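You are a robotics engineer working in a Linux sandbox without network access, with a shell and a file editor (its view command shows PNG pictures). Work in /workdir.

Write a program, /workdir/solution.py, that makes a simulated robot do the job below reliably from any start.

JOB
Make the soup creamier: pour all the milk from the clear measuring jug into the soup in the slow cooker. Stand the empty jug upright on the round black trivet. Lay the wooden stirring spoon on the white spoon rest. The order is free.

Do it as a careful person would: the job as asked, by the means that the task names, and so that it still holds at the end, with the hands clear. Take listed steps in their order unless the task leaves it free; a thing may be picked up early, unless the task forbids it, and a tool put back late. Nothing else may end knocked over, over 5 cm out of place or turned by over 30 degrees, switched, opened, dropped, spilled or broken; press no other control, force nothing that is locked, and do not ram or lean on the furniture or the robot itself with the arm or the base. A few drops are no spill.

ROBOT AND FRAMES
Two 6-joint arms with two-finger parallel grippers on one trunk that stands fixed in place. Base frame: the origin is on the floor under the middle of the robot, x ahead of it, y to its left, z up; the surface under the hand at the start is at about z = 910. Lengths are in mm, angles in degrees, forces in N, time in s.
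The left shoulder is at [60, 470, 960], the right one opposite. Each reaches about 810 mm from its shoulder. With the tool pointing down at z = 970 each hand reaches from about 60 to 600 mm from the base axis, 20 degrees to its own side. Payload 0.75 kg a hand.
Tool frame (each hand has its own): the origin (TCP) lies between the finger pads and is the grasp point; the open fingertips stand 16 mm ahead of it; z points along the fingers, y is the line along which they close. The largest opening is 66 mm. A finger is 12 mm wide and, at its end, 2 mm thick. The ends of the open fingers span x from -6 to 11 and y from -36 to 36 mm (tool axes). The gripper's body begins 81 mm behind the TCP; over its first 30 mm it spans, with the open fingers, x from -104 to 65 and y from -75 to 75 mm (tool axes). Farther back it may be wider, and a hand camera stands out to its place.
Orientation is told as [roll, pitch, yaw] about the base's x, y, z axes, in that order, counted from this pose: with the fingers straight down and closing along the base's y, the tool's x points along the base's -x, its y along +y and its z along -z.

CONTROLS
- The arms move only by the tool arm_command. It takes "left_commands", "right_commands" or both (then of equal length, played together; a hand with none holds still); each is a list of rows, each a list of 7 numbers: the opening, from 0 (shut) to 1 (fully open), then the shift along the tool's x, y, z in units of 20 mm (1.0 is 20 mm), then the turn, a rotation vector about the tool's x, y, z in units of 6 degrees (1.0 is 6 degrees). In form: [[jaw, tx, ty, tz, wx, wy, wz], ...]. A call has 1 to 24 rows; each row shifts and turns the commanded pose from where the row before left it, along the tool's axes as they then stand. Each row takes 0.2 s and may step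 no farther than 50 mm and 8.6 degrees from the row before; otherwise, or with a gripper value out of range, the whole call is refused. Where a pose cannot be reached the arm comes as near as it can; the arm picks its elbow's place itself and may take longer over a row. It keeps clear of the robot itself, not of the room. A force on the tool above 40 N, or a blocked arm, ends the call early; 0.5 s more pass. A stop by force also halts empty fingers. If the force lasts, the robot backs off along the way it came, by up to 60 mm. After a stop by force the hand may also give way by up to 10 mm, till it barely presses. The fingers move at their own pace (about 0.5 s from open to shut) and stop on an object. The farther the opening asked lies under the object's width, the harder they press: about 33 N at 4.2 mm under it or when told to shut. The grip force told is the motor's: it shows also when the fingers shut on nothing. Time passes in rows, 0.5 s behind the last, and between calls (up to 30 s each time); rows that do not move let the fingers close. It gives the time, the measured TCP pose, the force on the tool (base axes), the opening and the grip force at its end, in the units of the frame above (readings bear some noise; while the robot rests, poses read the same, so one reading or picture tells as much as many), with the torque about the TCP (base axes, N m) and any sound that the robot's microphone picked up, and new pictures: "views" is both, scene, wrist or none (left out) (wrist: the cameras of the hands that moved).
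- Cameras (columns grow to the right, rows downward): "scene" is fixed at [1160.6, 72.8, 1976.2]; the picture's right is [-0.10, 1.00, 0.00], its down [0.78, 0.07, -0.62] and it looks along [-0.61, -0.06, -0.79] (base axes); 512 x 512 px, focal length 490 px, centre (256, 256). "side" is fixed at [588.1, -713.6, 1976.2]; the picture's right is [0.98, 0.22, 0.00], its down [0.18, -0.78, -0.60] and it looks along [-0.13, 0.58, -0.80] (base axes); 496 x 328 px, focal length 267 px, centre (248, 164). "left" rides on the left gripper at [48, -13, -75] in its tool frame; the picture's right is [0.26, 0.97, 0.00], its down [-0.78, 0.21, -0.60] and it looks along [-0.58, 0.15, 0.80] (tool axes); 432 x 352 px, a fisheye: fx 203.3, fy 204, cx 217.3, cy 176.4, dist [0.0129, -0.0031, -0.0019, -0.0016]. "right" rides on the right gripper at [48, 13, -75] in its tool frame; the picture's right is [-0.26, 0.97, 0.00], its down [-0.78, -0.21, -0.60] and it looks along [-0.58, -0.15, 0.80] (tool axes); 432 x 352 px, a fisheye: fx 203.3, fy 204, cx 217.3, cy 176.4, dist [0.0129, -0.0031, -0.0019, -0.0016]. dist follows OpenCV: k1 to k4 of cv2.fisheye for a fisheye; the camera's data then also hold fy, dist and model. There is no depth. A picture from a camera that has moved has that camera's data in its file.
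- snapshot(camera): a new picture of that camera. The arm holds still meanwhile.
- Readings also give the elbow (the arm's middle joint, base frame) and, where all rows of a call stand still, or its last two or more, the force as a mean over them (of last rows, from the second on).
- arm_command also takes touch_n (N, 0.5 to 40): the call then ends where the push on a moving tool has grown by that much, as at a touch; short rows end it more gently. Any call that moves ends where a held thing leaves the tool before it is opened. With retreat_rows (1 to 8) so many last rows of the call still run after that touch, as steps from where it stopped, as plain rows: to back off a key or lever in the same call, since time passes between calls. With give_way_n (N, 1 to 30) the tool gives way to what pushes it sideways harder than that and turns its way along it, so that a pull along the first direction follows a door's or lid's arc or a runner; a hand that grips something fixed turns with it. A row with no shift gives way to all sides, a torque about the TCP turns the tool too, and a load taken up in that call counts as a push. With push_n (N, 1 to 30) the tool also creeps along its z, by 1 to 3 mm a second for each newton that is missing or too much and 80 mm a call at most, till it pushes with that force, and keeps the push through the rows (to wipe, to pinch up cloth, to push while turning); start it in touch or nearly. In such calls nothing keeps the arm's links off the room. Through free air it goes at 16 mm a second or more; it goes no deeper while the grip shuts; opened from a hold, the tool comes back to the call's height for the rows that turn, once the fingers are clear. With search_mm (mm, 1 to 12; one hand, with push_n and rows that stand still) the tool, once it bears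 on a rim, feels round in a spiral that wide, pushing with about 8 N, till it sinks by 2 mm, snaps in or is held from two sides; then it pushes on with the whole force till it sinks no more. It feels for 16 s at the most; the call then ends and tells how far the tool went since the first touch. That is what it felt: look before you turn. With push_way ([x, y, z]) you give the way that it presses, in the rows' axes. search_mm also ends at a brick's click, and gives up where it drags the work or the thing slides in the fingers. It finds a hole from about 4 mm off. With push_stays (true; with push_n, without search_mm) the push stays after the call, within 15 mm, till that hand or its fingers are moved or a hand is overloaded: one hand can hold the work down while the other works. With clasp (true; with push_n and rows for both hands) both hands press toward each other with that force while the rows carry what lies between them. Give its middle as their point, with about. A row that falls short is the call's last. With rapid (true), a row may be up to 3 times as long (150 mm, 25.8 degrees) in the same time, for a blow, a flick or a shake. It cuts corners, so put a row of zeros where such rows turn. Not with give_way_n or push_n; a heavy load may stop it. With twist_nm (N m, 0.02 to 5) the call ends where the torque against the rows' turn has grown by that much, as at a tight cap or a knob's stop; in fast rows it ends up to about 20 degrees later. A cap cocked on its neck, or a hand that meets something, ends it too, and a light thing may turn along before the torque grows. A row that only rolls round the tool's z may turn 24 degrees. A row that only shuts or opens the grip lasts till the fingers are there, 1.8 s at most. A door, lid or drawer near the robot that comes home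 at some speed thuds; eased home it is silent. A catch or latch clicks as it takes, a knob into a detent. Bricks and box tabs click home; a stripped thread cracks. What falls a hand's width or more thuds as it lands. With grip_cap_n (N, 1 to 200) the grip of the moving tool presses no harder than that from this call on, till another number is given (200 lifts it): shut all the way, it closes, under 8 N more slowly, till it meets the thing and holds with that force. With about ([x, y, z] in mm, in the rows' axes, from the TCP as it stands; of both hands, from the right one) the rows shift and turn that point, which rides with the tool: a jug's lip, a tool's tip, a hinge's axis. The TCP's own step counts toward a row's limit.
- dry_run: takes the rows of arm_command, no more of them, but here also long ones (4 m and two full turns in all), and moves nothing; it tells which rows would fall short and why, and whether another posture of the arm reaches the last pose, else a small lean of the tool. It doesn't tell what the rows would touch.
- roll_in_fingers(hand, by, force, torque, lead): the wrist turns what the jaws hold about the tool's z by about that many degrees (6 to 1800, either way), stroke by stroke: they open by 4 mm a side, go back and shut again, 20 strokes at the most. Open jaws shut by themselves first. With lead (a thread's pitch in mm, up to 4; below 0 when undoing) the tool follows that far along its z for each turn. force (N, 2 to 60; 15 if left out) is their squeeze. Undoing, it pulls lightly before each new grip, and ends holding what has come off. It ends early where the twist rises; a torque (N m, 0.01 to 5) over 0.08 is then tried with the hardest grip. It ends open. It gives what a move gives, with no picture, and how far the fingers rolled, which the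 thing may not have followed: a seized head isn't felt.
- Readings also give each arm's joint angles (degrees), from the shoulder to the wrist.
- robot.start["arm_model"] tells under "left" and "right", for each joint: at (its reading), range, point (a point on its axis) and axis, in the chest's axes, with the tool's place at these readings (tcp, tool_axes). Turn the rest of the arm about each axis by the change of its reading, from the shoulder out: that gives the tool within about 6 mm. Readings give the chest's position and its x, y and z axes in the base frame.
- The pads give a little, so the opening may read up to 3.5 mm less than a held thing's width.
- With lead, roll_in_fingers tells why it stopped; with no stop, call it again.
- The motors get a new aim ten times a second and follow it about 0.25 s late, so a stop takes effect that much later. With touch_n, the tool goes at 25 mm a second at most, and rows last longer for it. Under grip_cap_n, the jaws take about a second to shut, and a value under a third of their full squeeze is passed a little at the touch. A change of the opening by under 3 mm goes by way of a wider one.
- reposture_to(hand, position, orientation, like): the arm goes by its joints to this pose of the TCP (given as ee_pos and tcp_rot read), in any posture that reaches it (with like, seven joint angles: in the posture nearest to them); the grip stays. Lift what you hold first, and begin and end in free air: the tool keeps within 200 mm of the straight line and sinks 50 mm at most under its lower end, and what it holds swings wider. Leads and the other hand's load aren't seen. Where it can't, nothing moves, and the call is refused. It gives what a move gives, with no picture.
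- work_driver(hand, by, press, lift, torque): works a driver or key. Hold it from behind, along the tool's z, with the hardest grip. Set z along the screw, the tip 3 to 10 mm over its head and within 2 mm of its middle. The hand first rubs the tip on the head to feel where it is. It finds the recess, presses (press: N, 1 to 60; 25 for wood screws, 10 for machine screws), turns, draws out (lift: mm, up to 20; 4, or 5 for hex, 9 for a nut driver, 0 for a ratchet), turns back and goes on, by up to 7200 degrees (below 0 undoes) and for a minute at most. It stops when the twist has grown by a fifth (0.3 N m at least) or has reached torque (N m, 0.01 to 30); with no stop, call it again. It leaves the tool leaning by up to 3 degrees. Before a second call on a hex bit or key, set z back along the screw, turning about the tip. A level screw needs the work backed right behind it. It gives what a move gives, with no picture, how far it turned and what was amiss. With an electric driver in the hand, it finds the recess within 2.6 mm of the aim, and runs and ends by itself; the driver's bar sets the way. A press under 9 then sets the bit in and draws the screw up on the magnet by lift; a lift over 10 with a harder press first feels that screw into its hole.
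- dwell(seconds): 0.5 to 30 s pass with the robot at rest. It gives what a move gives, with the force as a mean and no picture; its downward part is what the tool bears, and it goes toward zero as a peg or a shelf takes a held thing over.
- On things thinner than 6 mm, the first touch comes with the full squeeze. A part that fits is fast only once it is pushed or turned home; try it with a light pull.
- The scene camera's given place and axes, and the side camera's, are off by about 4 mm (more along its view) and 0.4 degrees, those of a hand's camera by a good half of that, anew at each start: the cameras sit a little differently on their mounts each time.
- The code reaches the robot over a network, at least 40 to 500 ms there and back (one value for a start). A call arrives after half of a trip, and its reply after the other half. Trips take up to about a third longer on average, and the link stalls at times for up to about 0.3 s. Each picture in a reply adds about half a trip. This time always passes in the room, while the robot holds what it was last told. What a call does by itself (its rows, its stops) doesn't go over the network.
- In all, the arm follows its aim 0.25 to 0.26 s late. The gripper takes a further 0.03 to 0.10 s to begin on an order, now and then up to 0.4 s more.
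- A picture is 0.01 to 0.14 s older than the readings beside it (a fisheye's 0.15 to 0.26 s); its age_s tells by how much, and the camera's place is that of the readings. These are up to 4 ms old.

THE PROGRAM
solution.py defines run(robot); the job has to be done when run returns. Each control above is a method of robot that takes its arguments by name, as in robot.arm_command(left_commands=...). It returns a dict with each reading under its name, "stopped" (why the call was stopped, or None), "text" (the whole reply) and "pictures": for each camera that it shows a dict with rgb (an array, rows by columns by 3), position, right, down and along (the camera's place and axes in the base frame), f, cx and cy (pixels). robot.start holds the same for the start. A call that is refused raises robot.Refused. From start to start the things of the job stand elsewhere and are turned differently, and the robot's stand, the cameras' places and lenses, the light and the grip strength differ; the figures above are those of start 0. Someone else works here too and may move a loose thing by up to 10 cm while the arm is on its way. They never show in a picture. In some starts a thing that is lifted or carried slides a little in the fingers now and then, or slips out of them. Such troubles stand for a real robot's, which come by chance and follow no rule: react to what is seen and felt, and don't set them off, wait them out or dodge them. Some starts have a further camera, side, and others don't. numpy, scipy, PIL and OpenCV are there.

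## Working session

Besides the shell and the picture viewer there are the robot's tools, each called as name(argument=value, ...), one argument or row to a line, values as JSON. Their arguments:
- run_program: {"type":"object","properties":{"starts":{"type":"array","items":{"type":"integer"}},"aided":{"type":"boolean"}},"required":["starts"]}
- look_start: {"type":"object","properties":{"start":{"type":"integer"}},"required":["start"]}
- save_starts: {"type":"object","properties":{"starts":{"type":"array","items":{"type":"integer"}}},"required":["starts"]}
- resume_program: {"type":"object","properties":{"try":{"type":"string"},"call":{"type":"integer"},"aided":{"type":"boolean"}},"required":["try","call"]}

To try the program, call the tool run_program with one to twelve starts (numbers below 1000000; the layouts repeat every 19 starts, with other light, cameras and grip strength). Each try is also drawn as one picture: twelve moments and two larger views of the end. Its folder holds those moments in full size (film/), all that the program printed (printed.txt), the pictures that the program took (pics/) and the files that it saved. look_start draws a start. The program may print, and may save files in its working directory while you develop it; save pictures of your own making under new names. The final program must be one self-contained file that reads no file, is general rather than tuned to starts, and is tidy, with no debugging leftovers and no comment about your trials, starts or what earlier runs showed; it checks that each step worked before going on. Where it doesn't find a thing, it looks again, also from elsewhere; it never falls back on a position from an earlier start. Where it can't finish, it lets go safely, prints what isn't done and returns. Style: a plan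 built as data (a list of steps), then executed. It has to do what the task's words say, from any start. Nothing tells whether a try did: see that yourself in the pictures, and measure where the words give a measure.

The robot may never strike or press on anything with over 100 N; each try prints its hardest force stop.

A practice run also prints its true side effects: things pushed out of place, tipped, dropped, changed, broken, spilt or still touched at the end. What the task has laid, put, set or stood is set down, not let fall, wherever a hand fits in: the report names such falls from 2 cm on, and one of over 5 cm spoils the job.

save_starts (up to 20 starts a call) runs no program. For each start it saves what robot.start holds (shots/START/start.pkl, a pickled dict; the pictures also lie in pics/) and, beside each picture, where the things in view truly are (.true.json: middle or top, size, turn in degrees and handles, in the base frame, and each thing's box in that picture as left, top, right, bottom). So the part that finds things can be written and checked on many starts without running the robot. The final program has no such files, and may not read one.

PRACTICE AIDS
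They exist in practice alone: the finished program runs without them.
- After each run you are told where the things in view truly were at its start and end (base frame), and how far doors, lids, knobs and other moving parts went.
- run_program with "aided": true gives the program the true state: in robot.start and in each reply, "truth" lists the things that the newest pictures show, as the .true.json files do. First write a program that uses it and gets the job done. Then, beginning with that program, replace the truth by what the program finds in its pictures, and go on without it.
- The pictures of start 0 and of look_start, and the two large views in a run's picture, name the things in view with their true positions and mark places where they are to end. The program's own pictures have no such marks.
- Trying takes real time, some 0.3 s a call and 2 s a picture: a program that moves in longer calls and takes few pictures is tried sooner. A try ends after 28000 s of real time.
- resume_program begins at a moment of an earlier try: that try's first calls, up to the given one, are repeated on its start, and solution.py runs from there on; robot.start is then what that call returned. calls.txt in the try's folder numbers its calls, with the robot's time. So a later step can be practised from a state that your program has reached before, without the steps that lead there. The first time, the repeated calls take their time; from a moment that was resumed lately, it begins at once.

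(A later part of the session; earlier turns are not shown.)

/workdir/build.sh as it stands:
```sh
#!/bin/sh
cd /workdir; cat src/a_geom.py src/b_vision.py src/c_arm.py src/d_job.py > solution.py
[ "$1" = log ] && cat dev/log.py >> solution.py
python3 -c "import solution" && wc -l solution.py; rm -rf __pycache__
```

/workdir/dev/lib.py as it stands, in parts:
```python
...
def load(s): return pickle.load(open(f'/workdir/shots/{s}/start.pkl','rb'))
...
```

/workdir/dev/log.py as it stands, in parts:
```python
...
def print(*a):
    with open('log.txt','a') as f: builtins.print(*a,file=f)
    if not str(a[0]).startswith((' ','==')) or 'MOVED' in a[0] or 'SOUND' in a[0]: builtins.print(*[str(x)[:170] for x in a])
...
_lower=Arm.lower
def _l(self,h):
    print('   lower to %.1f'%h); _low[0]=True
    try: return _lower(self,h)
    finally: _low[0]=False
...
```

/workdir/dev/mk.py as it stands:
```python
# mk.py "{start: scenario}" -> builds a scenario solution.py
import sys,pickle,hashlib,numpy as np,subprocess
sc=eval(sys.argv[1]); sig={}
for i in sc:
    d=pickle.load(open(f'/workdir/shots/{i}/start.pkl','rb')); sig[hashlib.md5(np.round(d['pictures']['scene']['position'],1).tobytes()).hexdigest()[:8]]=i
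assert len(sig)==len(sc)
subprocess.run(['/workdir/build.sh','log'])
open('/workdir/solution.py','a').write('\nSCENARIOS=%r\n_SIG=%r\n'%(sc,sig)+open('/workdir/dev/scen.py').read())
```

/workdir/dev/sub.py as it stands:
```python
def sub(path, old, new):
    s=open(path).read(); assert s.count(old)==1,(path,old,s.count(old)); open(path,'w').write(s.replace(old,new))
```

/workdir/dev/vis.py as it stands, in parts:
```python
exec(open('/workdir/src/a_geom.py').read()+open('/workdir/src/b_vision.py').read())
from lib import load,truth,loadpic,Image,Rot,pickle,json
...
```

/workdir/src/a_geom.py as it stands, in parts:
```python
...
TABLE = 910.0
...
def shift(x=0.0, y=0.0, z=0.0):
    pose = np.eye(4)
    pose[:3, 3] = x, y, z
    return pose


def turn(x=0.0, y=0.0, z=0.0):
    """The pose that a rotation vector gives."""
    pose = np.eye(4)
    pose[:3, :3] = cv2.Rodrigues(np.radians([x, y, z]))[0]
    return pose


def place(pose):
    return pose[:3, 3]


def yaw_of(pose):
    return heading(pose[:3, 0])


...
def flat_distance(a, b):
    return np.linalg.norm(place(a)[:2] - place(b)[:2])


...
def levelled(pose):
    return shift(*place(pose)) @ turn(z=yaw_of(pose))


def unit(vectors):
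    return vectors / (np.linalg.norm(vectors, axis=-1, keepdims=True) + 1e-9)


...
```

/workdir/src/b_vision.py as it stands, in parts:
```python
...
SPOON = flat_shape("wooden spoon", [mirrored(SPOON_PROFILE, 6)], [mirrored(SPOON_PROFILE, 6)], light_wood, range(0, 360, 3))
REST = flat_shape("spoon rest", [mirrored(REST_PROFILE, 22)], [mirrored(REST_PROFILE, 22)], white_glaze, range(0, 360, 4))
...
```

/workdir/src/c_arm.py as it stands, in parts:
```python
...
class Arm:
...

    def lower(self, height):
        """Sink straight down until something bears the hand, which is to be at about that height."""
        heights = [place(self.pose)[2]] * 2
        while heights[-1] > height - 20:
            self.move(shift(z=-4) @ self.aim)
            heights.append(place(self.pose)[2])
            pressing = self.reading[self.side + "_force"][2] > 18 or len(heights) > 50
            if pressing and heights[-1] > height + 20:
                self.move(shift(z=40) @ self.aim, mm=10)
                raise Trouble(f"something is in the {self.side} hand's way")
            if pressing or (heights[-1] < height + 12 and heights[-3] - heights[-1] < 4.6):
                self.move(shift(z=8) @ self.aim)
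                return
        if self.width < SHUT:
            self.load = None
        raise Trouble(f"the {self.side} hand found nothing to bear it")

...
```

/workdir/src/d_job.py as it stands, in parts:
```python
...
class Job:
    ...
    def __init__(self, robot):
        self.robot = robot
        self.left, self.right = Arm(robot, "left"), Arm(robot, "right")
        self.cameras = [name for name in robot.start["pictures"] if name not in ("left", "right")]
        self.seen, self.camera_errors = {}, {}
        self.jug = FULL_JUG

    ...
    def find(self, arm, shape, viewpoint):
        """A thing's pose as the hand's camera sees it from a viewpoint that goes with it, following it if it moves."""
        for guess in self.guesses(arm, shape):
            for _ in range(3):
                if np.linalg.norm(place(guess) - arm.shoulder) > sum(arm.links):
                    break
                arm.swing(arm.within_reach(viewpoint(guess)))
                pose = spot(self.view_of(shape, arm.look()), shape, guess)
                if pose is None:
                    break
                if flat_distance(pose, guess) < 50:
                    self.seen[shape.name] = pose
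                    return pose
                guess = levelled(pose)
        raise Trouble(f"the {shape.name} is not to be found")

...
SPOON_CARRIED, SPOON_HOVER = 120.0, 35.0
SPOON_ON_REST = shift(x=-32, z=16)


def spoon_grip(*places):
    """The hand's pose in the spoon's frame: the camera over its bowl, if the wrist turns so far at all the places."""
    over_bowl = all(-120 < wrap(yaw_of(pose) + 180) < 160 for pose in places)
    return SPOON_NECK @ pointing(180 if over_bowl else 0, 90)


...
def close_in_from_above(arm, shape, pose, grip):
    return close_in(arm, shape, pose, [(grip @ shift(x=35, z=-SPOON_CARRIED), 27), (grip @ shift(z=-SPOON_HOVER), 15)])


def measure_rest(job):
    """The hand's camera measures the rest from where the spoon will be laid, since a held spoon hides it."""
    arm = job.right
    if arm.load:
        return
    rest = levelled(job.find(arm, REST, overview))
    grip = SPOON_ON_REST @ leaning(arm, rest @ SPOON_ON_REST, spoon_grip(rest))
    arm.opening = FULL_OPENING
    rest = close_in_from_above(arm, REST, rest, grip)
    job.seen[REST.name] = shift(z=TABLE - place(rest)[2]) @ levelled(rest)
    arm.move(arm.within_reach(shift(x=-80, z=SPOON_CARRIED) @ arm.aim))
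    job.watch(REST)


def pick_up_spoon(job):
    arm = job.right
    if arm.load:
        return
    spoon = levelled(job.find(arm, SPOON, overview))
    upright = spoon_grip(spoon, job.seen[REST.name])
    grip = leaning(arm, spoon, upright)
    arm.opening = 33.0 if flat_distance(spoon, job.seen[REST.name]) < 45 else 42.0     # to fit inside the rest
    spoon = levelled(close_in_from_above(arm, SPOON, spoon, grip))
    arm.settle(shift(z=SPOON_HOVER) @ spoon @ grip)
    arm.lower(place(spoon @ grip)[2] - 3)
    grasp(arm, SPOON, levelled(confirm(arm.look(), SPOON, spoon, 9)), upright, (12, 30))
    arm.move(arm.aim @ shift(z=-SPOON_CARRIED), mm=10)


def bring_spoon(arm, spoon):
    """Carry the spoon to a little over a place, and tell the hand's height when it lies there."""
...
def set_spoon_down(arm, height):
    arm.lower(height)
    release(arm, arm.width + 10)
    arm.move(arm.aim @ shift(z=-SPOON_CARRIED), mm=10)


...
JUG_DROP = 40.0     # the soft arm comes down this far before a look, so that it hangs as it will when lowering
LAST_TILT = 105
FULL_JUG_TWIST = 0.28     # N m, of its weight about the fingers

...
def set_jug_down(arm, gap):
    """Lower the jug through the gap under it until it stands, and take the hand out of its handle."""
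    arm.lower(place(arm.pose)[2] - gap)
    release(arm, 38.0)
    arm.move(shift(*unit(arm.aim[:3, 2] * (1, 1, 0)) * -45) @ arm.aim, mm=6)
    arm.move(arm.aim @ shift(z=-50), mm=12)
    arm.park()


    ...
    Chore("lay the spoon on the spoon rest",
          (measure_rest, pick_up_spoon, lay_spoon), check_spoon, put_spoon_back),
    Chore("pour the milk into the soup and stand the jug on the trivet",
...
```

```bash
cd /workdir && cat > dev/low.py <<'EOF'
import re,glob,sys
runs=sorted(sum([glob.glob(f'/workdir/runs/{r}_*/log.txt') for r in sys.argv[1:]],[]))
for f in runs:
    step='';cur=None;out=[]
    for l in open(f):
        if l.startswith('=='): step=l.split()[1]
        m=re.match(r'\s+lower to ([\d.]+)',l)
        if m: cur=dict(step=step,h=float(m[1]),s=[]); out.append(cur)
        m=re.match(r'\s+(\w+) lower t \d+ \[([^\]]*)\] err \[([^\]]*)\] F \[([^\]]*)\]',l)
        if m: cur['s'].append((float(m[2].split()[2]),float(m[3].split()[2]),float(m[4].split(',')[2])))
    for c in out:
        s=c['s'][:-1]
        print(f.split('/')[-2][:3]+f.split('/')[-2][9:],c['step'][:8],'h%.0f'%c['h'],'z%.0f'%s[-1][0],'n',len(s),'dz',' '.join('%.1f'%(a[0]-b[0]) for a,b in zip(s[-6:-1],s[-5:])),'F',' '.join('%.0f'%a[2] for a in s[-5:]),'e%.0f'%s[-1][1])
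EOF
python3 dev/low.py 014 015 016 017 018 019 | sort -k2,2 -s
```

```text
0141 lay_spoo h943 z941 n 12 dz 2.5 2.5 4.0 1.1 1.2 F 6 5 6 10 9 e7
01416 lay_spoo h943 z943 n 10 dz 3.5 4.2 3.2 3.2 0.6 F 5 6 6 8 15 e9
0143 lay_spoo h943 z942 n 10 dz 4.9 4.1 4.1 3.9 0.7 F 5 6 6 7 13 e8
0145 lay_spoo h943 z943 n 10 dz 4.2 3.6 3.2 2.4 1.6 F 6 6 7 9 13 e10
0148 lay_spoo h943 z943 n 10 dz 3.8 3.9 3.7 3.3 1.0 F 6 6 5 9 17 e9
0149 lay_spoo h943 z943 n 10 dz 4.0 4.1 2.5 3.8 0.4 F 6 7 8 9 13 e8
01511 lay_spoo h942 z945 n 9 dz 4.5 4.1 3.5 3.3 1.3 F 5 6 5 9 14 e8
01512 lay_spoo h943 z942 n 11 dz 3.5 3.3 3.9 1.2 0.5 F 8 6 8 12 19 e13
01513 lay_spoo h943 z943 n 11 dz 4.2 3.9 5.0 1.8 0.9 F 7 5 7 8 18 e8
0152 lay_spoo h943 z944 n 14 dz 2.4 2.9 2.6 2.0 0.6 F 5 4 5 9 11 e5
0154 lay_spoo h943 z944 n 12 dz 3.5 3.8 4.1 2.8 0.3 F 7 6 7 9 13 e9
0156 lay_spoo h943 z946 n 10 dz 2.8 3.4 4.0 4.1 0.4 F 6 7 7 8 12 e9
01613 lay_spoo h943 z944 n 11 dz 3.4 3.4 3.0 3.2 0.7 F 6 5 6 10 18 e8
0165 lay_spoo h943 z944 n 11 dz 4.0 3.8 3.7 2.9 1.1 F 6 7 7 7 14 e9
01726 lay_spoo h943 z944 n 10 dz 3.7 4.3 2.8 2.7 1.1 F 5 4 6 9 14 e7
01729 lay_spoo h943 z942 n 10 dz 4.6 4.0 4.1 1.9 1.7 F 6 7 6 11 17 e10
01733 lay_spoo h943 z948 n 10 dz 3.4 2.8 3.7 1.9 0.7 F 6 6 7 12 15 e6
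01734 lay_spoo h943 z943 n 10 dz 4.2 3.5 2.9 3.4 1.0 F 6 6 7 8 17 e8
01736 lay_spoo h943 z943 n 10 dz 3.5 4.1 3.7 2.4 1.3 F 6 5 8 8 16 e9
01737 lay_spoo h943 z943 n 10 dz 4.5 3.8 3.6 1.7 1.8 F 6 6 6 11 16 e8
01738 lay_spoo h943 z943 n 10 dz 4.2 4.3 3.2 2.6 0.7 F 5 5 6 10 15 e10
01739 lay_spoo h943 z942 n 12 dz 4.6 2.9 4.5 0.8 1.0 F 6 8 8 14 14 e11
01840 lay_spoo h943 z942 n 12 dz 4.2 3.9 3.6 1.8 0.9 F 7 6 6 17 18 e12
01842 lay_spoo h943 z943 n 10 dz 3.7 3.0 4.4 3.2 0.2 F 7 7 6 9 15 e12
01842 lay_spoo h943 z949 n 13 dz 2.0 3.5 3.2 1.5 2.9 F 5 5 5 6 7 e8
01843 lay_spoo h943 z952 n 8 dz 3.8 4.3 3.4 1.4 -0.2 F 7 6 6 12 18 e12
01939 lay_spoo h943 z943 n 11 dz 2.2 3.2 4.8 2.0 2.2 F 7 7 6 8 9 e6
01940 lay_spoo h943 z944 n 10 dz 2.8 3.3 5.3 3.6 0.8 F 6 5 6 8 15 e8
01940 lay_spoo h943 z936 n 14 dz 4.7 3.1 4.4 0.4 0.1 F 6 6 8 15 19 e15
01943 lay_spoo h943 z944 n 10 dz 3.9 4.0 3.4 1.7 1.2 F 6 6 6 12 16 e10
01944 lay_spoo h943 z942 n 10 dz 4.1 3.4 4.4 2.9 0.7 F 6 7 6 9 14 e9
0141 pick_up_ h930 z926 n 15 dz 3.8 4.1 3.9 2.8 0.2 F 6 7 7 10 20 e10
01416 pick_up_ h930 z927 n 13 dz 3.2 4.4 4.4 1.0 0.4 F 7 6 6 15 21 e10
0143 pick_up_ h924 z928 n 11 dz 3.9 4.6 3.9 2.0 0.2 F 6 6 6 14 21 e10
0145 pick_up_ h928 z927 n 14 dz 3.3 4.3 4.4 0.6 0.6 F 8 7 7 17 26 e12
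0148 pick_up_ h925 z927 n 11 dz 4.0 2.8 4.5 3.8 0.3 F 7 7 6 6 21 e8
0149 pick_up_ h927 z927 n 13 dz 4.5 3.5 4.1 2.0 0.0 F 7 7 8 14 28 e10
0149 pick_up_ h927 z927 n 13 dz 3.5 3.8 3.9 3.9 1.7 F 7 8 8 7 20 e8
01511 pick_up_ h928 z928 n 12 dz 4.6 4.0 4.1 2.6 0.2 F 7 5 7 10 20 e9
01512 pick_up_ h934 z928 n 14 dz 3.2 4.6 4.4 0.8 -0.1 F 7 6 6 18 24 e12
01513 pick_up_ h924 z927 n 11 dz 3.9 3.8 3.9 2.3 0.0 F 6 7 7 14 23 e9
0152 pick_up_ h928 z927 n 13 dz 3.4 4.0 4.8 2.7 0.4 F 7 6 5 11 20 e10
0154 pick_up_ h937 z928 n 15 dz 4.7 3.1 4.5 0.3 0.3 F 6 7 7 18 21 e12
0156 pick_up_ h930 z928 n 12 dz 4.0 4.0 4.0 3.0 0.3 F 6 7 6 10 21 e9
0156 pick_up_ h928 z929 n 14 dz 4.0 3.9 3.8 1.1 -0.1 F 6 7 6 15 23 e11
01613 pick_up_ h924 z927 n 11 dz 4.3 2.8 4.4 3.1 0.3 F 6 7 6 8 20 e8
01613 pick_up_ h924 z927 n 11 dz 3.9 3.8 4.3 2.8 -0.2 F 6 7 6 11 22 e9
0165 pick_up_ h928 z928 n 13 dz 4.6 4.2 3.6 4.1 0.5 F 7 8 8 7 21 e8
01726 pick_up_ h930 z927 n 13 dz 4.1 3.8 3.7 2.4 0.0 F 6 6 6 12 20 e10
01729 pick_up_ h929 z927 n 12 dz 3.9 3.7 4.7 0.8 0.5 F 6 7 6 14 22 e11
01733 pick_up_ h930 z928 n 14 dz 4.3 3.8 2.8 4.4 0.9 F 7 6 7 7 20 e8
01734 pick_up_ h926 z929 n 12 dz 2.9 3.8 4.0 1.2 -0.1 F 7 6 6 18 21 e12
01736 pick_up_ h929 z928 n 13 dz 4.0 4.3 4.1 3.6 0.8 F 7 6 8 6 24 e8
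01737 pick_up_ h928 z928 n 12 dz 5.1 3.1 3.9 3.7 0.4 F 7 7 7 7 22 e9
01738 pick_up_ h932 z928 n 13 dz 3.8 4.2 4.1 1.7 0.0 F 7 6 7 15 24 e11
01739 pick_up_ h933 z926 n 16 dz 4.0 4.7 3.8 1.4 -0.1 F 7 6 6 15 21 e12
01840 pick_up_ h931 z927 n 15 dz 3.0 4.3 3.8 2.0 0.4 F 7 6 6 15 20 e11
01840 pick_up_ h944 z951 n 12 dz 3.2 0.9 3.7 2.4 1.9 F 4 5 6 6 7 e3
01840 pick_up_ h943 z952 n 11 dz 2.6 1.1 3.8 2.3 2.0 F 4 5 5 5 5 e3
01842 pick_up_ h926 z928 n 12 dz 4.6 3.9 4.1 3.8 0.0 F 7 7 7 10 19 e9
01842 pick_up_ h936 z936 n 12 dz 3.5 4.7 3.9 1.9 0.1 F 6 6 6 15 19 e13
01843 pick_up_ h930 z927 n 14 dz 3.3 4.4 3.1 1.7 0.4 F 7 8 8 17 25 e12
01939 pick_up_ h933 z926 n 14 dz 4.0 4.7 3.3 2.8 -0.2 F 6 7 7 12 20 e10
01940 pick_up_ h930 z927 n 15 dz 4.1 4.6 3.9 2.0 0.1 F 7 6 6 13 20 e10
01940 pick_up_ h945 z946 n 14 dz 3.5 2.1 3.8 2.0 2.1 F 4 4 4 5 6 e-4
01940 pick_up_ h942 z936 n 16 dz 3.7 4.0 3.9 1.7 0.2 F 6 6 7 14 18 e14
01943 pick_up_ h930 z928 n 13 dz 3.8 4.4 3.5 4.5 0.4 F 7 7 8 8 18 e7
01944 pick_up_ h919 z929 n 11 dz 2.8 3.7 4.1 3.8 -0.2 F 8 7 7 9 17 e9
01841 put_jug_ h1005 z1005 n 14 dz 3.1 3.8 3.0 3.1 0.4 F 6 6 6 6 16 e7
01848 put_jug_ h997 z1007 n 10 dz 3.4 3.9 3.7 2.1 2.3 F 4 4 5 6 8 e5
0141 stand_ju h1022 z1020 n 22 dz 4.4 4.0 4.4 1.3 0.9 F 6 4 5 6 7 e5
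01416 stand_ju h1031 z1027 n 20 dz 4.5 3.2 4.4 1.7 2.5 F 5 6 5 6 7 e3
0143 stand_ju h1032 z1025 n 19 dz 3.9 3.8 4.5 2.3 2.2 F 5 5 5 7 6 e5
0145 stand_ju h1024 z1021 n 15 dz 4.0 3.3 4.4 2.2 0.7 F 5 5 5 6 7 e0
0148 stand_ju h1039 z1033 n 15 dz 4.0 3.5 3.4 1.8 2.1 F 4 4 5 6 8 e-0
0149 stand_ju h1029 z1022 n 22 dz 4.0 3.7 3.9 1.2 1.1 F 5 4 6 6 8 e6
01511 stand_ju h1048 z1038 n 14 dz 3.9 3.6 4.9 1.3 1.0 F 5 4 4 6 8 e7
01512 stand_ju h1038 z1029 n 14 dz 4.6 3.8 3.4 2.4 0.6 F 4 4 5 5 8 e4
01513 stand_ju h1018 z1015 n 12 dz 3.4 4.1 3.7 2.6 1.4 F 6 6 6 6 7 e1
0152 stand_ju h1027 z1023 n 16 dz 3.9 3.6 4.8 3.8 0.5 F 4 5 4 4 8 e4
0154 stand_ju h1026 z1019 n 13 dz 3.6 4.4 4.8 2.1 1.6 F 4 5 4 5 6 e2
0156 stand_ju h1027 z1024 n 13 dz 3.7 3.9 3.5 2.4 0.7 F 4 4 4 5 5 e5
01613 stand_ju h1027 z1024 n 13 dz 4.5 4.2 3.2 2.5 1.2 F 4 5 6 6 8 e6
0165 stand_ju h1023 z1020 n 12 dz 5.3 3.4 3.8 1.3 1.5 F 4 4 4 5 7 e1
01726 stand_ju h1031 z1028 n 13 dz 3.7 3.3 5.2 1.4 1.6 F 4 4 3 4 7 e4
01729 stand_ju h1035 z1035 n 12 dz 4.0 3.6 3.6 3.7 0.4 F 5 5 5 6 8 e2
01733 stand_ju h1031 z1027 n 12 dz 3.6 3.7 4.9 3.3 0.6 F 3 6 5 5 6 e4
01734 stand_ju h1024 z1021 n 13 dz 4.2 3.9 4.1 1.7 1.3 F 5 5 4 4 8 e1
01736 stand_ju h1029 z1041 n 10 dz 4.2 3.4 4.1 2.2 0.6 F 5 4 4 4 6 e4
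01737 stand_ju h1039 z1034 n 14 dz 3.6 5.1 3.8 1.7 1.3 F 5 6 6 5 7 e7
01738 stand_ju h1038 z1032 n 14 dz 4.0 4.3 4.7 2.3 0.6 F 4 4 3 5 7 e5
01739 stand_ju h1027 z1020 n 14 dz 4.0 4.5 2.7 2.2 1.3 F 5 4 6 5 7 e6
01840 stand_ju h1032 z1028 n 17 dz 3.4 5.1 3.8 1.8 2.5 F 4 3 5 5 5 e3
01840 stand_ju h1027 z1022 n 12 dz 3.7 4.7 4.0 3.0 1.5 F 4 5 4 5 6 e1
01841 stand_ju h1026 z1027 n 13 dz 4.5 2.1 2.9 2.7 1.7 F 6 6 7 8 8 e6
01843 stand_ju h1021 z1018 n 13 dz 3.0 3.5 4.0 1.9 0.4 F 6 5 5 6 8 e-0
01848 stand_ju h1044 z1044 n 13 dz 4.2 4.5 3.3 1.3 1.0 F 4 5 5 7 9 e6
01939 stand_ju h1027 z1020 n 15 dz 4.4 4.8 3.7 2.1 0.3 F 3 4 4 5 7 e8
01942 stand_ju h1029 z1020 n 16 dz 2.8 4.1 3.2 1.8 0.7 F 4 4 5 6 7 e2
01942 stand_ju h1028 z1023 n 13 dz 4.2 3.3 3.6 2.0 2.0 F 4 4 4 6 6 e-0
01943 stand_ju h1027 z1022 n 13 dz 3.6 3.8 4.0 2.4 0.5 F 4 4 6 6 7 e2
01944 stand_ju h1030 z1026 n 13 dz 4.5 3.3 4.1 2.2 0.5 F 3 4 4 4 5 e3
```

```bash
cd /workdir && rm -rf src_v15 && cp -r src src_v15 && python3 - <<'EOF'
exec(open('dev/sub.py').read())
sub('src/a_geom.py','''def unit(vectors):''','''def on_table(pose):
    return shift(*place(pose)[:2], TABLE) @ turn(z=yaw_of(pose))


def unit(vectors):''')
sub('src/c_arm.py','''    def lower(self, height):
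        """Sink straight down until something bears the hand, which is to be at about that height."""''','''    def lower(self, height, stall):
        """Sink until something bears the hand, at about that height: two steps then gain less than stall."""''')
sub('src/c_arm.py','heights[-3] - heights[-1] < 4.6','heights[-3] - heights[-1] < stall')
sub('src/d_job.py','''        self.seen, self.camera_errors = {}, {}''','''        self.seen, self.first_seen, self.camera_errors = {}, {}, {}''')
sub('src/d_job.py','''                    self.seen[shape.name] = pose
                    return pose''','''                    self.seen[shape.name] = pose
                    self.first_seen.setdefault(shape.name, on_table(pose))
                    return pose''')
sub('src/d_job.py','''SPOON_ON_REST = shift(x=-32, z=16)
''','''SPOON_ON_REST = shift(x=-32, z=16)
SPOON_STALL = 2.8
''')
sub('src/d_job.py','''def measure_rest(job):''','''def uncover_rest(job):
    """A spoon that has come to lie badly on its rest goes back to where it first lay."""
    arm = job.right
    if arm.load or SPOON.name not in job.first_seen:
        return
    if flat_distance(job.find(arm, SPOON, overview), job.seen[REST.name]) < 100:
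        pick_up_spoon(job)
        set_spoon_down(arm, bring_spoon(arm, job.first_seen[SPOON.name]))
        job.seen[SPOON.name] = job.first_seen[SPOON.name]


def measure_rest(job):''')
sub('src/d_job.py','''    rest = close_in_from_above(arm, REST, rest, grip)
    job.seen[REST.name] = shift(z=TABLE - place(rest)[2]) @ levelled(rest)
''','''    job.seen[REST.name] = on_table(close_in_from_above(arm, REST, rest, grip))
''')
sub('src/d_job.py','upright = spoon_grip(spoon, job.seen[REST.name])','upright = spoon_grip(spoon, job.first_seen[SPOON.name], job.seen[REST.name])')
sub('src/d_job.py','arm.lower(place(spoon @ grip)[2] - 3)','arm.lower(place(spoon @ grip)[2] - 3, SPOON_STALL)')
sub('src/d_job.py','    arm.lower(height)\n','    arm.lower(height, SPOON_STALL)\n')
sub('src/d_job.py','arm.lower(place(arm.pose)[2] - gap)','arm.lower(place(arm.pose)[2] - gap, JUG_STALL)')
sub('src/d_job.py','LAST_TILT = 105\n','JUG_STALL = 4.6\nLAST_TILT = 105\n')
sub('src/d_job.py','(measure_rest, pick_up_spoon, lay_spoon)','(uncover_rest, measure_rest, pick_up_spoon, lay_spoon)')
sub('dev/log.py','''def _l(self,h):''','''def _l(self,h,s):''')
sub('dev/log.py','''return _lower(self,h)''','''return _lower(self,h,s)''')
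EOF
python3 - <<'EOF'
import json,glob,numpy as np
ds=[]
for i in range(19):
    t=json.load(open(glob.glob(f'/workdir/shots/{i}/pics/*scene*.true.json')[0]))
    t=t if isinstance(t,list) else t.get('things',t)
    d={x['name']:x for x in t}
    try: print(i,np.round(np.hypot(*np.subtract(d['wooden spoon']['centre'],d['spoon rest']['centre'])[:2])),d['wooden spoon']['yaw'],d['spoon rest']['yaw'],end=' | ')
    except Exception as e: print(i,e)
EOF
python3 dev/mk.py "{40:dict(redo=1,only=0),42:dict(redo=1,only=0),45:dict(redo=1,only=0),46:dict(redo=1,only=0,noside=1)}"
```

```text
0 135.0 104.0 87.0 | 1 148.0 90.0 -89.0 | 2 130.0 90.0 -98.0 | 3 136.0 90.0 -90.0 | 4 108.0 90.0 -94.0 | 5 159.0 80.0 -95.0 | 6 149.0 90.0 -94.0 | 7 132.0 90.0 -77.0 | 8 163.0 93.0 -78.0 | 9 168.0 -91.0 81.0 | 10 115.0 90.0 85.0 | 11 120.0 90.0 93.0 | 12 133.0 90.0 -96.0 | 13 121.0 90.0 90.0 | 14 141.0 -87.0 90.0 | 15 129.0 90.0 101.0 | 16 156.0 87.0 90.0 | 17 181.0 -92.0 -78.0 | 18 109.0 -93.0 90.0 | 1192 solution.py
```

run_program(
  starts=[40,42,45,46],
  aided=true,
)

```text
start 40: the program ran to its end; ended at 326 s after 302 calls; force stops 0; side effects: none; picture: runs/020_start40/film.png
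truly, at the start (base frame, mm): measuring jug middle [380.0, 165.0, 983.0], turned 90.0 degrees; stoneware crock middle [650.0, 250.0, 1055.0], turned 76.0 degrees; trivet middle [420.0, -80.0, 920.0], turned 90.0 degrees; wooden spoon middle [399.0, -350.0, 917.0], turned 90.0 degrees; spoon rest middle [508.0, -420.0, 925.0], turned -98.0 degrees; pepper shaker middle [360.0, -580.0, 954.0], turned 130.0 degrees; carrot piece middle [590.0, 351.0, 1094.0], turned 76.0 degrees; potato chunk middle [583.0, 311.0, 1093.0], turned 76.0 degrees; potato chunk middle [593.0, 349.0, 1072.0], turned 76.0 degrees; potato chunk middle [592.0, 311.0, 1072.0], turned 76.0 degrees; carrot piece middle [574.0, 273.0, 1093.0], turned 76.0 degrees; beef crumble middle [600.0, 313.0, 1094.0], turned 76.0 degrees; potato chunk middle [591.0, 311.0, 1040.0], turned 76.0 degrees; melting cheese piece middle [626.0, 348.0, 1097.0], turned 76.0 degrees; potato chunk middle [589.0, 275.0, 1072.0], turned 76.0 degrees; carrot piece middle [603.0, 285.0, 1094.0], turned 76.0 degrees
truly, at the end (base frame, mm): measuring jug middle [380.0, 165.0, 983.0], turned 90.0 degrees; stoneware crock middle [650.0, 250.0, 1055.0], turned 76.0 degrees; trivet middle [420.0, -80.0, 920.0], turned 90.0 degrees; wooden spoon middle [515.0, -407.0, 931.0], turned -98.0 degrees; spoon rest middle [507.0, -422.0, 925.0], turned -96.0 degrees; pepper shaker middle [360.0, -580.0, 954.0], turned 130.0 degrees; carrot piece middle [590.0, 351.0, 1094.0], turned 76.0 degrees; potato chunk middle [583.0, 311.0, 1093.0], turned 76.0 degrees; potato chunk middle [593.0, 349.0, 1072.0], turned 76.0 degrees; potato chunk middle [592.0, 311.0, 1072.0], turned 76.0 degrees; carrot piece middle [574.0, 273.0,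 1093.0], turned 76.0 degrees; beef crumble middle [600.0, 313.0, 1094.0], turned 76.0 degrees; potato chunk middle [591.0, 311.0, 1040.0], turned 76.0 degrees; melting cheese piece middle [626.0, 348.0, 1097.0], turned 76.0 degrees; potato chunk middle [589.0, 275.0, 1072.0], turned 76.0 degrees; carrot piece middle [603.0, 285.0, 1094.0], turned 76.0 degrees
SCENARIO {'redo': 1, 'only': 0}
PREPARED true [380. 151. 983.] yaw 90.0 tilt 1 z [909.0, 1056.0] true [ 399. -350.  917.] yaw 90.0 tilt 3 z [909.0, 925.0]
check spoon: forced redo
uncover rest: the wooden spoon is no longer where it was
RESULT True lay the spoon on the spoon rest

start 42: the program ran to its end; ended at 293 s after 225 calls; force stops 0; side effects: none; picture: runs/020_start42/film.png
truly, at the start (base frame, mm): measuring jug middle [369.0, 124.0, 983.0], turned -98.0 degrees; stoneware crock middle [650.0, 250.0, 1055.0], turned 76.0 degrees; trivet middle [420.0, -80.0, 920.0], turned 90.0 degrees; wooden spoon middle [399.0, -350.0, 917.0], turned 90.0 degrees; spoon rest middle [507.0, -350.0, 925.0], turned -94.0 degrees; pepper shaker middle [360.0, -580.0, 954.0], turned 130.0 degrees; carrot piece middle [590.0, 351.0, 1094.0], turned 76.0 degrees; potato chunk middle [583.0, 311.0, 1093.0], turned 76.0 degrees; potato chunk middle [593.0, 349.0, 1072.0], turned 76.0 degrees; potato chunk middle [592.0, 311.0, 1072.0], turned 76.0 degrees; carrot piece middle [574.0, 273.0, 1093.0], turned 76.0 degrees; beef chunk middle [597.0, 345.0, 1041.0], turned 76.0 degrees; beef crumble middle [600.0, 313.0, 1094.0], turned 76.0 degrees; potato chunk middle [591.0, 311.0, 1040.0], turned 76.0 degrees; melting cheese piece middle [626.0, 348.0, 1097.0], turned 76.0 degrees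; potato chunk middle [589.0, 275.0, 1072.0], turned 76.0 degrees
truly, at the end (base frame, mm): measuring jug middle [369.0, 124.0, 983.0], turned -98.0 degrees; stoneware crock middle [650.0, 250.0, 1055.0], turned 76.0 degrees; trivet middle [420.0, -80.0, 920.0], turned 90.0 degrees; wooden spoon middle [509.0, -346.0, 932.0], turned -95.0 degrees; spoon rest middle [508.0, -351.0, 925.0], turned -97.0 degrees; pepper shaker middle [360.0, -580.0, 954.0], turned 130.0 degrees; carrot piece middle [590.0, 351.0, 1094.0], turned 76.0 degrees; potato chunk middle [583.0, 311.0, 1093.0], turned 76.0 degrees; potato chunk middle [593.0, 349.0, 1072.0], turned 76.0 degrees; potato chunk middle [592.0, 311.0, 1072.0], turned 76.0 degrees; carrot piece middle [574.0, 273.0, 1093.0], turned 76.0 degrees; beef chunk middle [597.0, 345.0, 1041.0], turned 76.0 degrees; beef crumble middle [600.0, 313.0, 1094.0], turned 76.0 degrees; potato chunk middle [591.0, 311.0, 1040.0], turned 76.0 degrees; melting cheese piece middle [626.0, 348.0, 1097.0], turned 76.0 degrees; potato chunk middle [589.0, 275.0, 1072.0], turned 76.0 degrees
SCENARIO {'redo': 1, 'only': 0}
PREPARED true [370.9 137.9 983. ] yaw -98.0 tilt 1 z [909.0, 1057.0] true [ 399. -350.  917.] yaw 90.0 tilt 3 z [909.0, 925.0]
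check spoon: forced redo
RESULT True lay the spoon on the spoon rest

start 45: the program ran to its end; ended at 304 s after 250 calls; force stops 0; side effects: none; picture: runs/020_start45/film.png
truly, at the start (base frame, mm): measuring jug middle [380.0, 165.0, 983.0], turned 90.0 degrees; stoneware crock middle [650.0, 250.0, 1055.0], turned 76.0 degrees; trivet middle [420.0, -80.0, 920.0], turned 90.0 degrees; wooden spoon middle [399.0, -350.0, 917.0], turned 90.0 degrees; spoon rest middle [522.0, -301.0, 925.0], turned -77.0 degrees; pepper shaker middle [360.0, -580.0, 954.0], turned 130.0 degrees; potato chunk middle [583.0, 311.0, 1093.0], turned 76.0 degrees; potato chunk middle [593.0, 349.0, 1072.0], turned 76.0 degrees; potato chunk middle [592.0, 311.0, 1072.0], turned 76.0 degrees; carrot piece middle [574.0, 273.0, 1093.0], turned 76.0 degrees; beef crumble middle [600.0, 313.0, 1094.0], turned 76.0 degrees; melting cheese piece middle [626.0, 348.0, 1097.0], turned 76.0 degrees; potato chunk middle [589.0, 275.0, 1072.0], turned 76.0 degrees; carrot piece middle [603.0, 285.0, 1094.0], turned 76.0 degrees; slow cooker cord middle [348.0, 345.0, 822.0]; potato chunk middle [630.0, 338.0, 1071.0], turned 76.0 degrees
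truly, at the end (base frame, mm): measuring jug middle [380.0, 165.0, 983.0], turned 90.0 degrees; stoneware crock middle [650.0, 250.0, 1055.0], turned 76.0 degrees; trivet middle [420.0, -80.0, 920.0], turned 90.0 degrees; wooden spoon middle [519.0, -283.0, 935.0], turned -76.0 degrees; spoon rest middle [522.0, -301.0, 925.0], turned -77.0 degrees; pepper shaker middle [360.0, -580.0, 954.0], turned 130.0 degrees; potato chunk middle [583.0, 311.0, 1093.0], turned 76.0 degrees; potato chunk middle [593.0, 349.0, 1072.0], turned 76.0 degrees; potato chunk middle [592.0, 311.0, 1072.0], turned 76.0 degrees; carrot piece middle [574.0, 273.0, 1093.0], turned 76.0 degrees; beef crumble middle [600.0, 313.0, 1094.0], turned 76.0 degrees; melting cheese piece middle [626.0, 348.0, 1097.0], turned 76.0 degrees; potato chunk middle [589.0, 275.0, 1072.0], turned 76.0 degrees; carrot piece middle [603.0, 285.0, 1094.0], turned 76.0 degrees; slow cooker cord middle [348.0, 345.0, 822.0]; potato chunk middle [630.0, 338.0, 1071.0], turned 76.0 degrees
truly, parts that move: left lid clip turns from 90 (shut) to 16 (open) degrees: 16 at the start, 16 to 16 on the way, 16 at the end
SCENARIO {'redo': 1, 'only': 0}
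PREPARED true [380. 151. 983.] yaw 90.0 tilt 1 z [909.0, 1056.0] true [ 399. -350.  917.] yaw 90.0 tilt 3 z [909.0, 925.0]
check spoon: forced redo
uncover rest: the wooden spoon is no longer where it was
RESULT True lay the spoon on the spoon rest

start 46: the program ran to its end; ended at 405 s after 318 calls; force stops 0; side effects: none; picture: runs/020_start46/film.png
truly, at the start (base frame, mm): measuring jug middle [348.0, 94.0, 983.0], turned -90.0 degrees; stoneware crock middle [600.0, 200.0, 1055.0], turned 76.0 degrees; trivet middle [370.0, -130.0, 920.0], turned 90.0 degrees; wooden spoon middle [315.0, -404.0, 916.0], turned 93.0 degrees; spoon rest middle [473.0, -446.0, 925.0], turned -78.0 degrees; pepper shaker middle [310.0, -630.0, 954.0], turned 130.0 degrees; carrot piece middle [540.0, 301.0, 1094.0], turned 76.0 degrees; potato chunk middle [543.0, 299.0, 1072.0], turned 76.0 degrees; potato chunk middle [533.0, 261.0, 1093.0], turned 76.0 degrees; beef chunk middle [547.0, 295.0, 1041.0], turned 76.0 degrees; potato chunk middle [542.0, 261.0, 1072.0], turned 76.0 degrees; melting cheese piece middle [576.0, 298.0, 1097.0], turned 76.0 degrees; beef crumble middle [550.0, 263.0, 1094.0], turned 76.0 degrees; potato chunk middle [541.0, 261.0, 1040.0], turned 76.0 degrees; carrot piece middle [524.0, 223.0, 1093.0], turned 76.0 degrees; potato chunk middle [603.0, 316.0, 1100.0], turned 76.0 degrees
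truly, at the end (base frame, mm): measuring jug middle [348.0, 94.0, 983.0], turned -90.0 degrees; stoneware crock middle [600.0, 200.0, 1055.0], turned 76.0 degrees; trivet middle [370.0, -130.0, 920.0], turned 90.0 degrees; wooden spoon middle [465.0, -426.0, 932.0], turned -77.0 degrees; spoon rest middle [472.0, -446.0, 925.0], turned -78.0 degrees; pepper shaker middle [310.0, -630.0, 954.0], turned 130.0 degrees; carrot piece middle [540.0, 301.0, 1094.0], turned 76.0 degrees; potato chunk middle [543.0, 299.0, 1072.0], turned 76.0 degrees; potato chunk middle [533.0, 261.0, 1093.0], turned 76.0 degrees; beef chunk middle [547.0, 295.0, 1041.0], turned 76.0 degrees; potato chunk middle [542.0, 261.0, 1072.0], turned 76.0 degrees; melting cheese piece middle [576.0, 298.0, 1097.0], turned 76.0 degrees; beef crumble middle [550.0, 263.0, 1094.0], turned 76.0 degrees; potato chunk middle [541.0, 261.0, 1040.0], turned 76.0 degrees; carrot piece middle [524.0, 223.0, 1093.0], turned 76.0 degrees; potato chunk middle [603.0, 316.0, 1100.0], turned 76.0 degrees
SCENARIO {'redo': 1, 'only': 0, 'noside': 1}
PREPARED true [348. 108. 983.] yaw -90.0 tilt 1 z [910.0, 1057.0] true [ 315. -404.  916.] yaw 93.0 tilt 4 z [907.0, 925.0]
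check spoon: forced redo
pick up spoon: the wooden spoon slipped out of the right hand
pick up spoon: the wooden spoon slipped out of the right hand
RESULT True lay the spoon on the spoon rest
```

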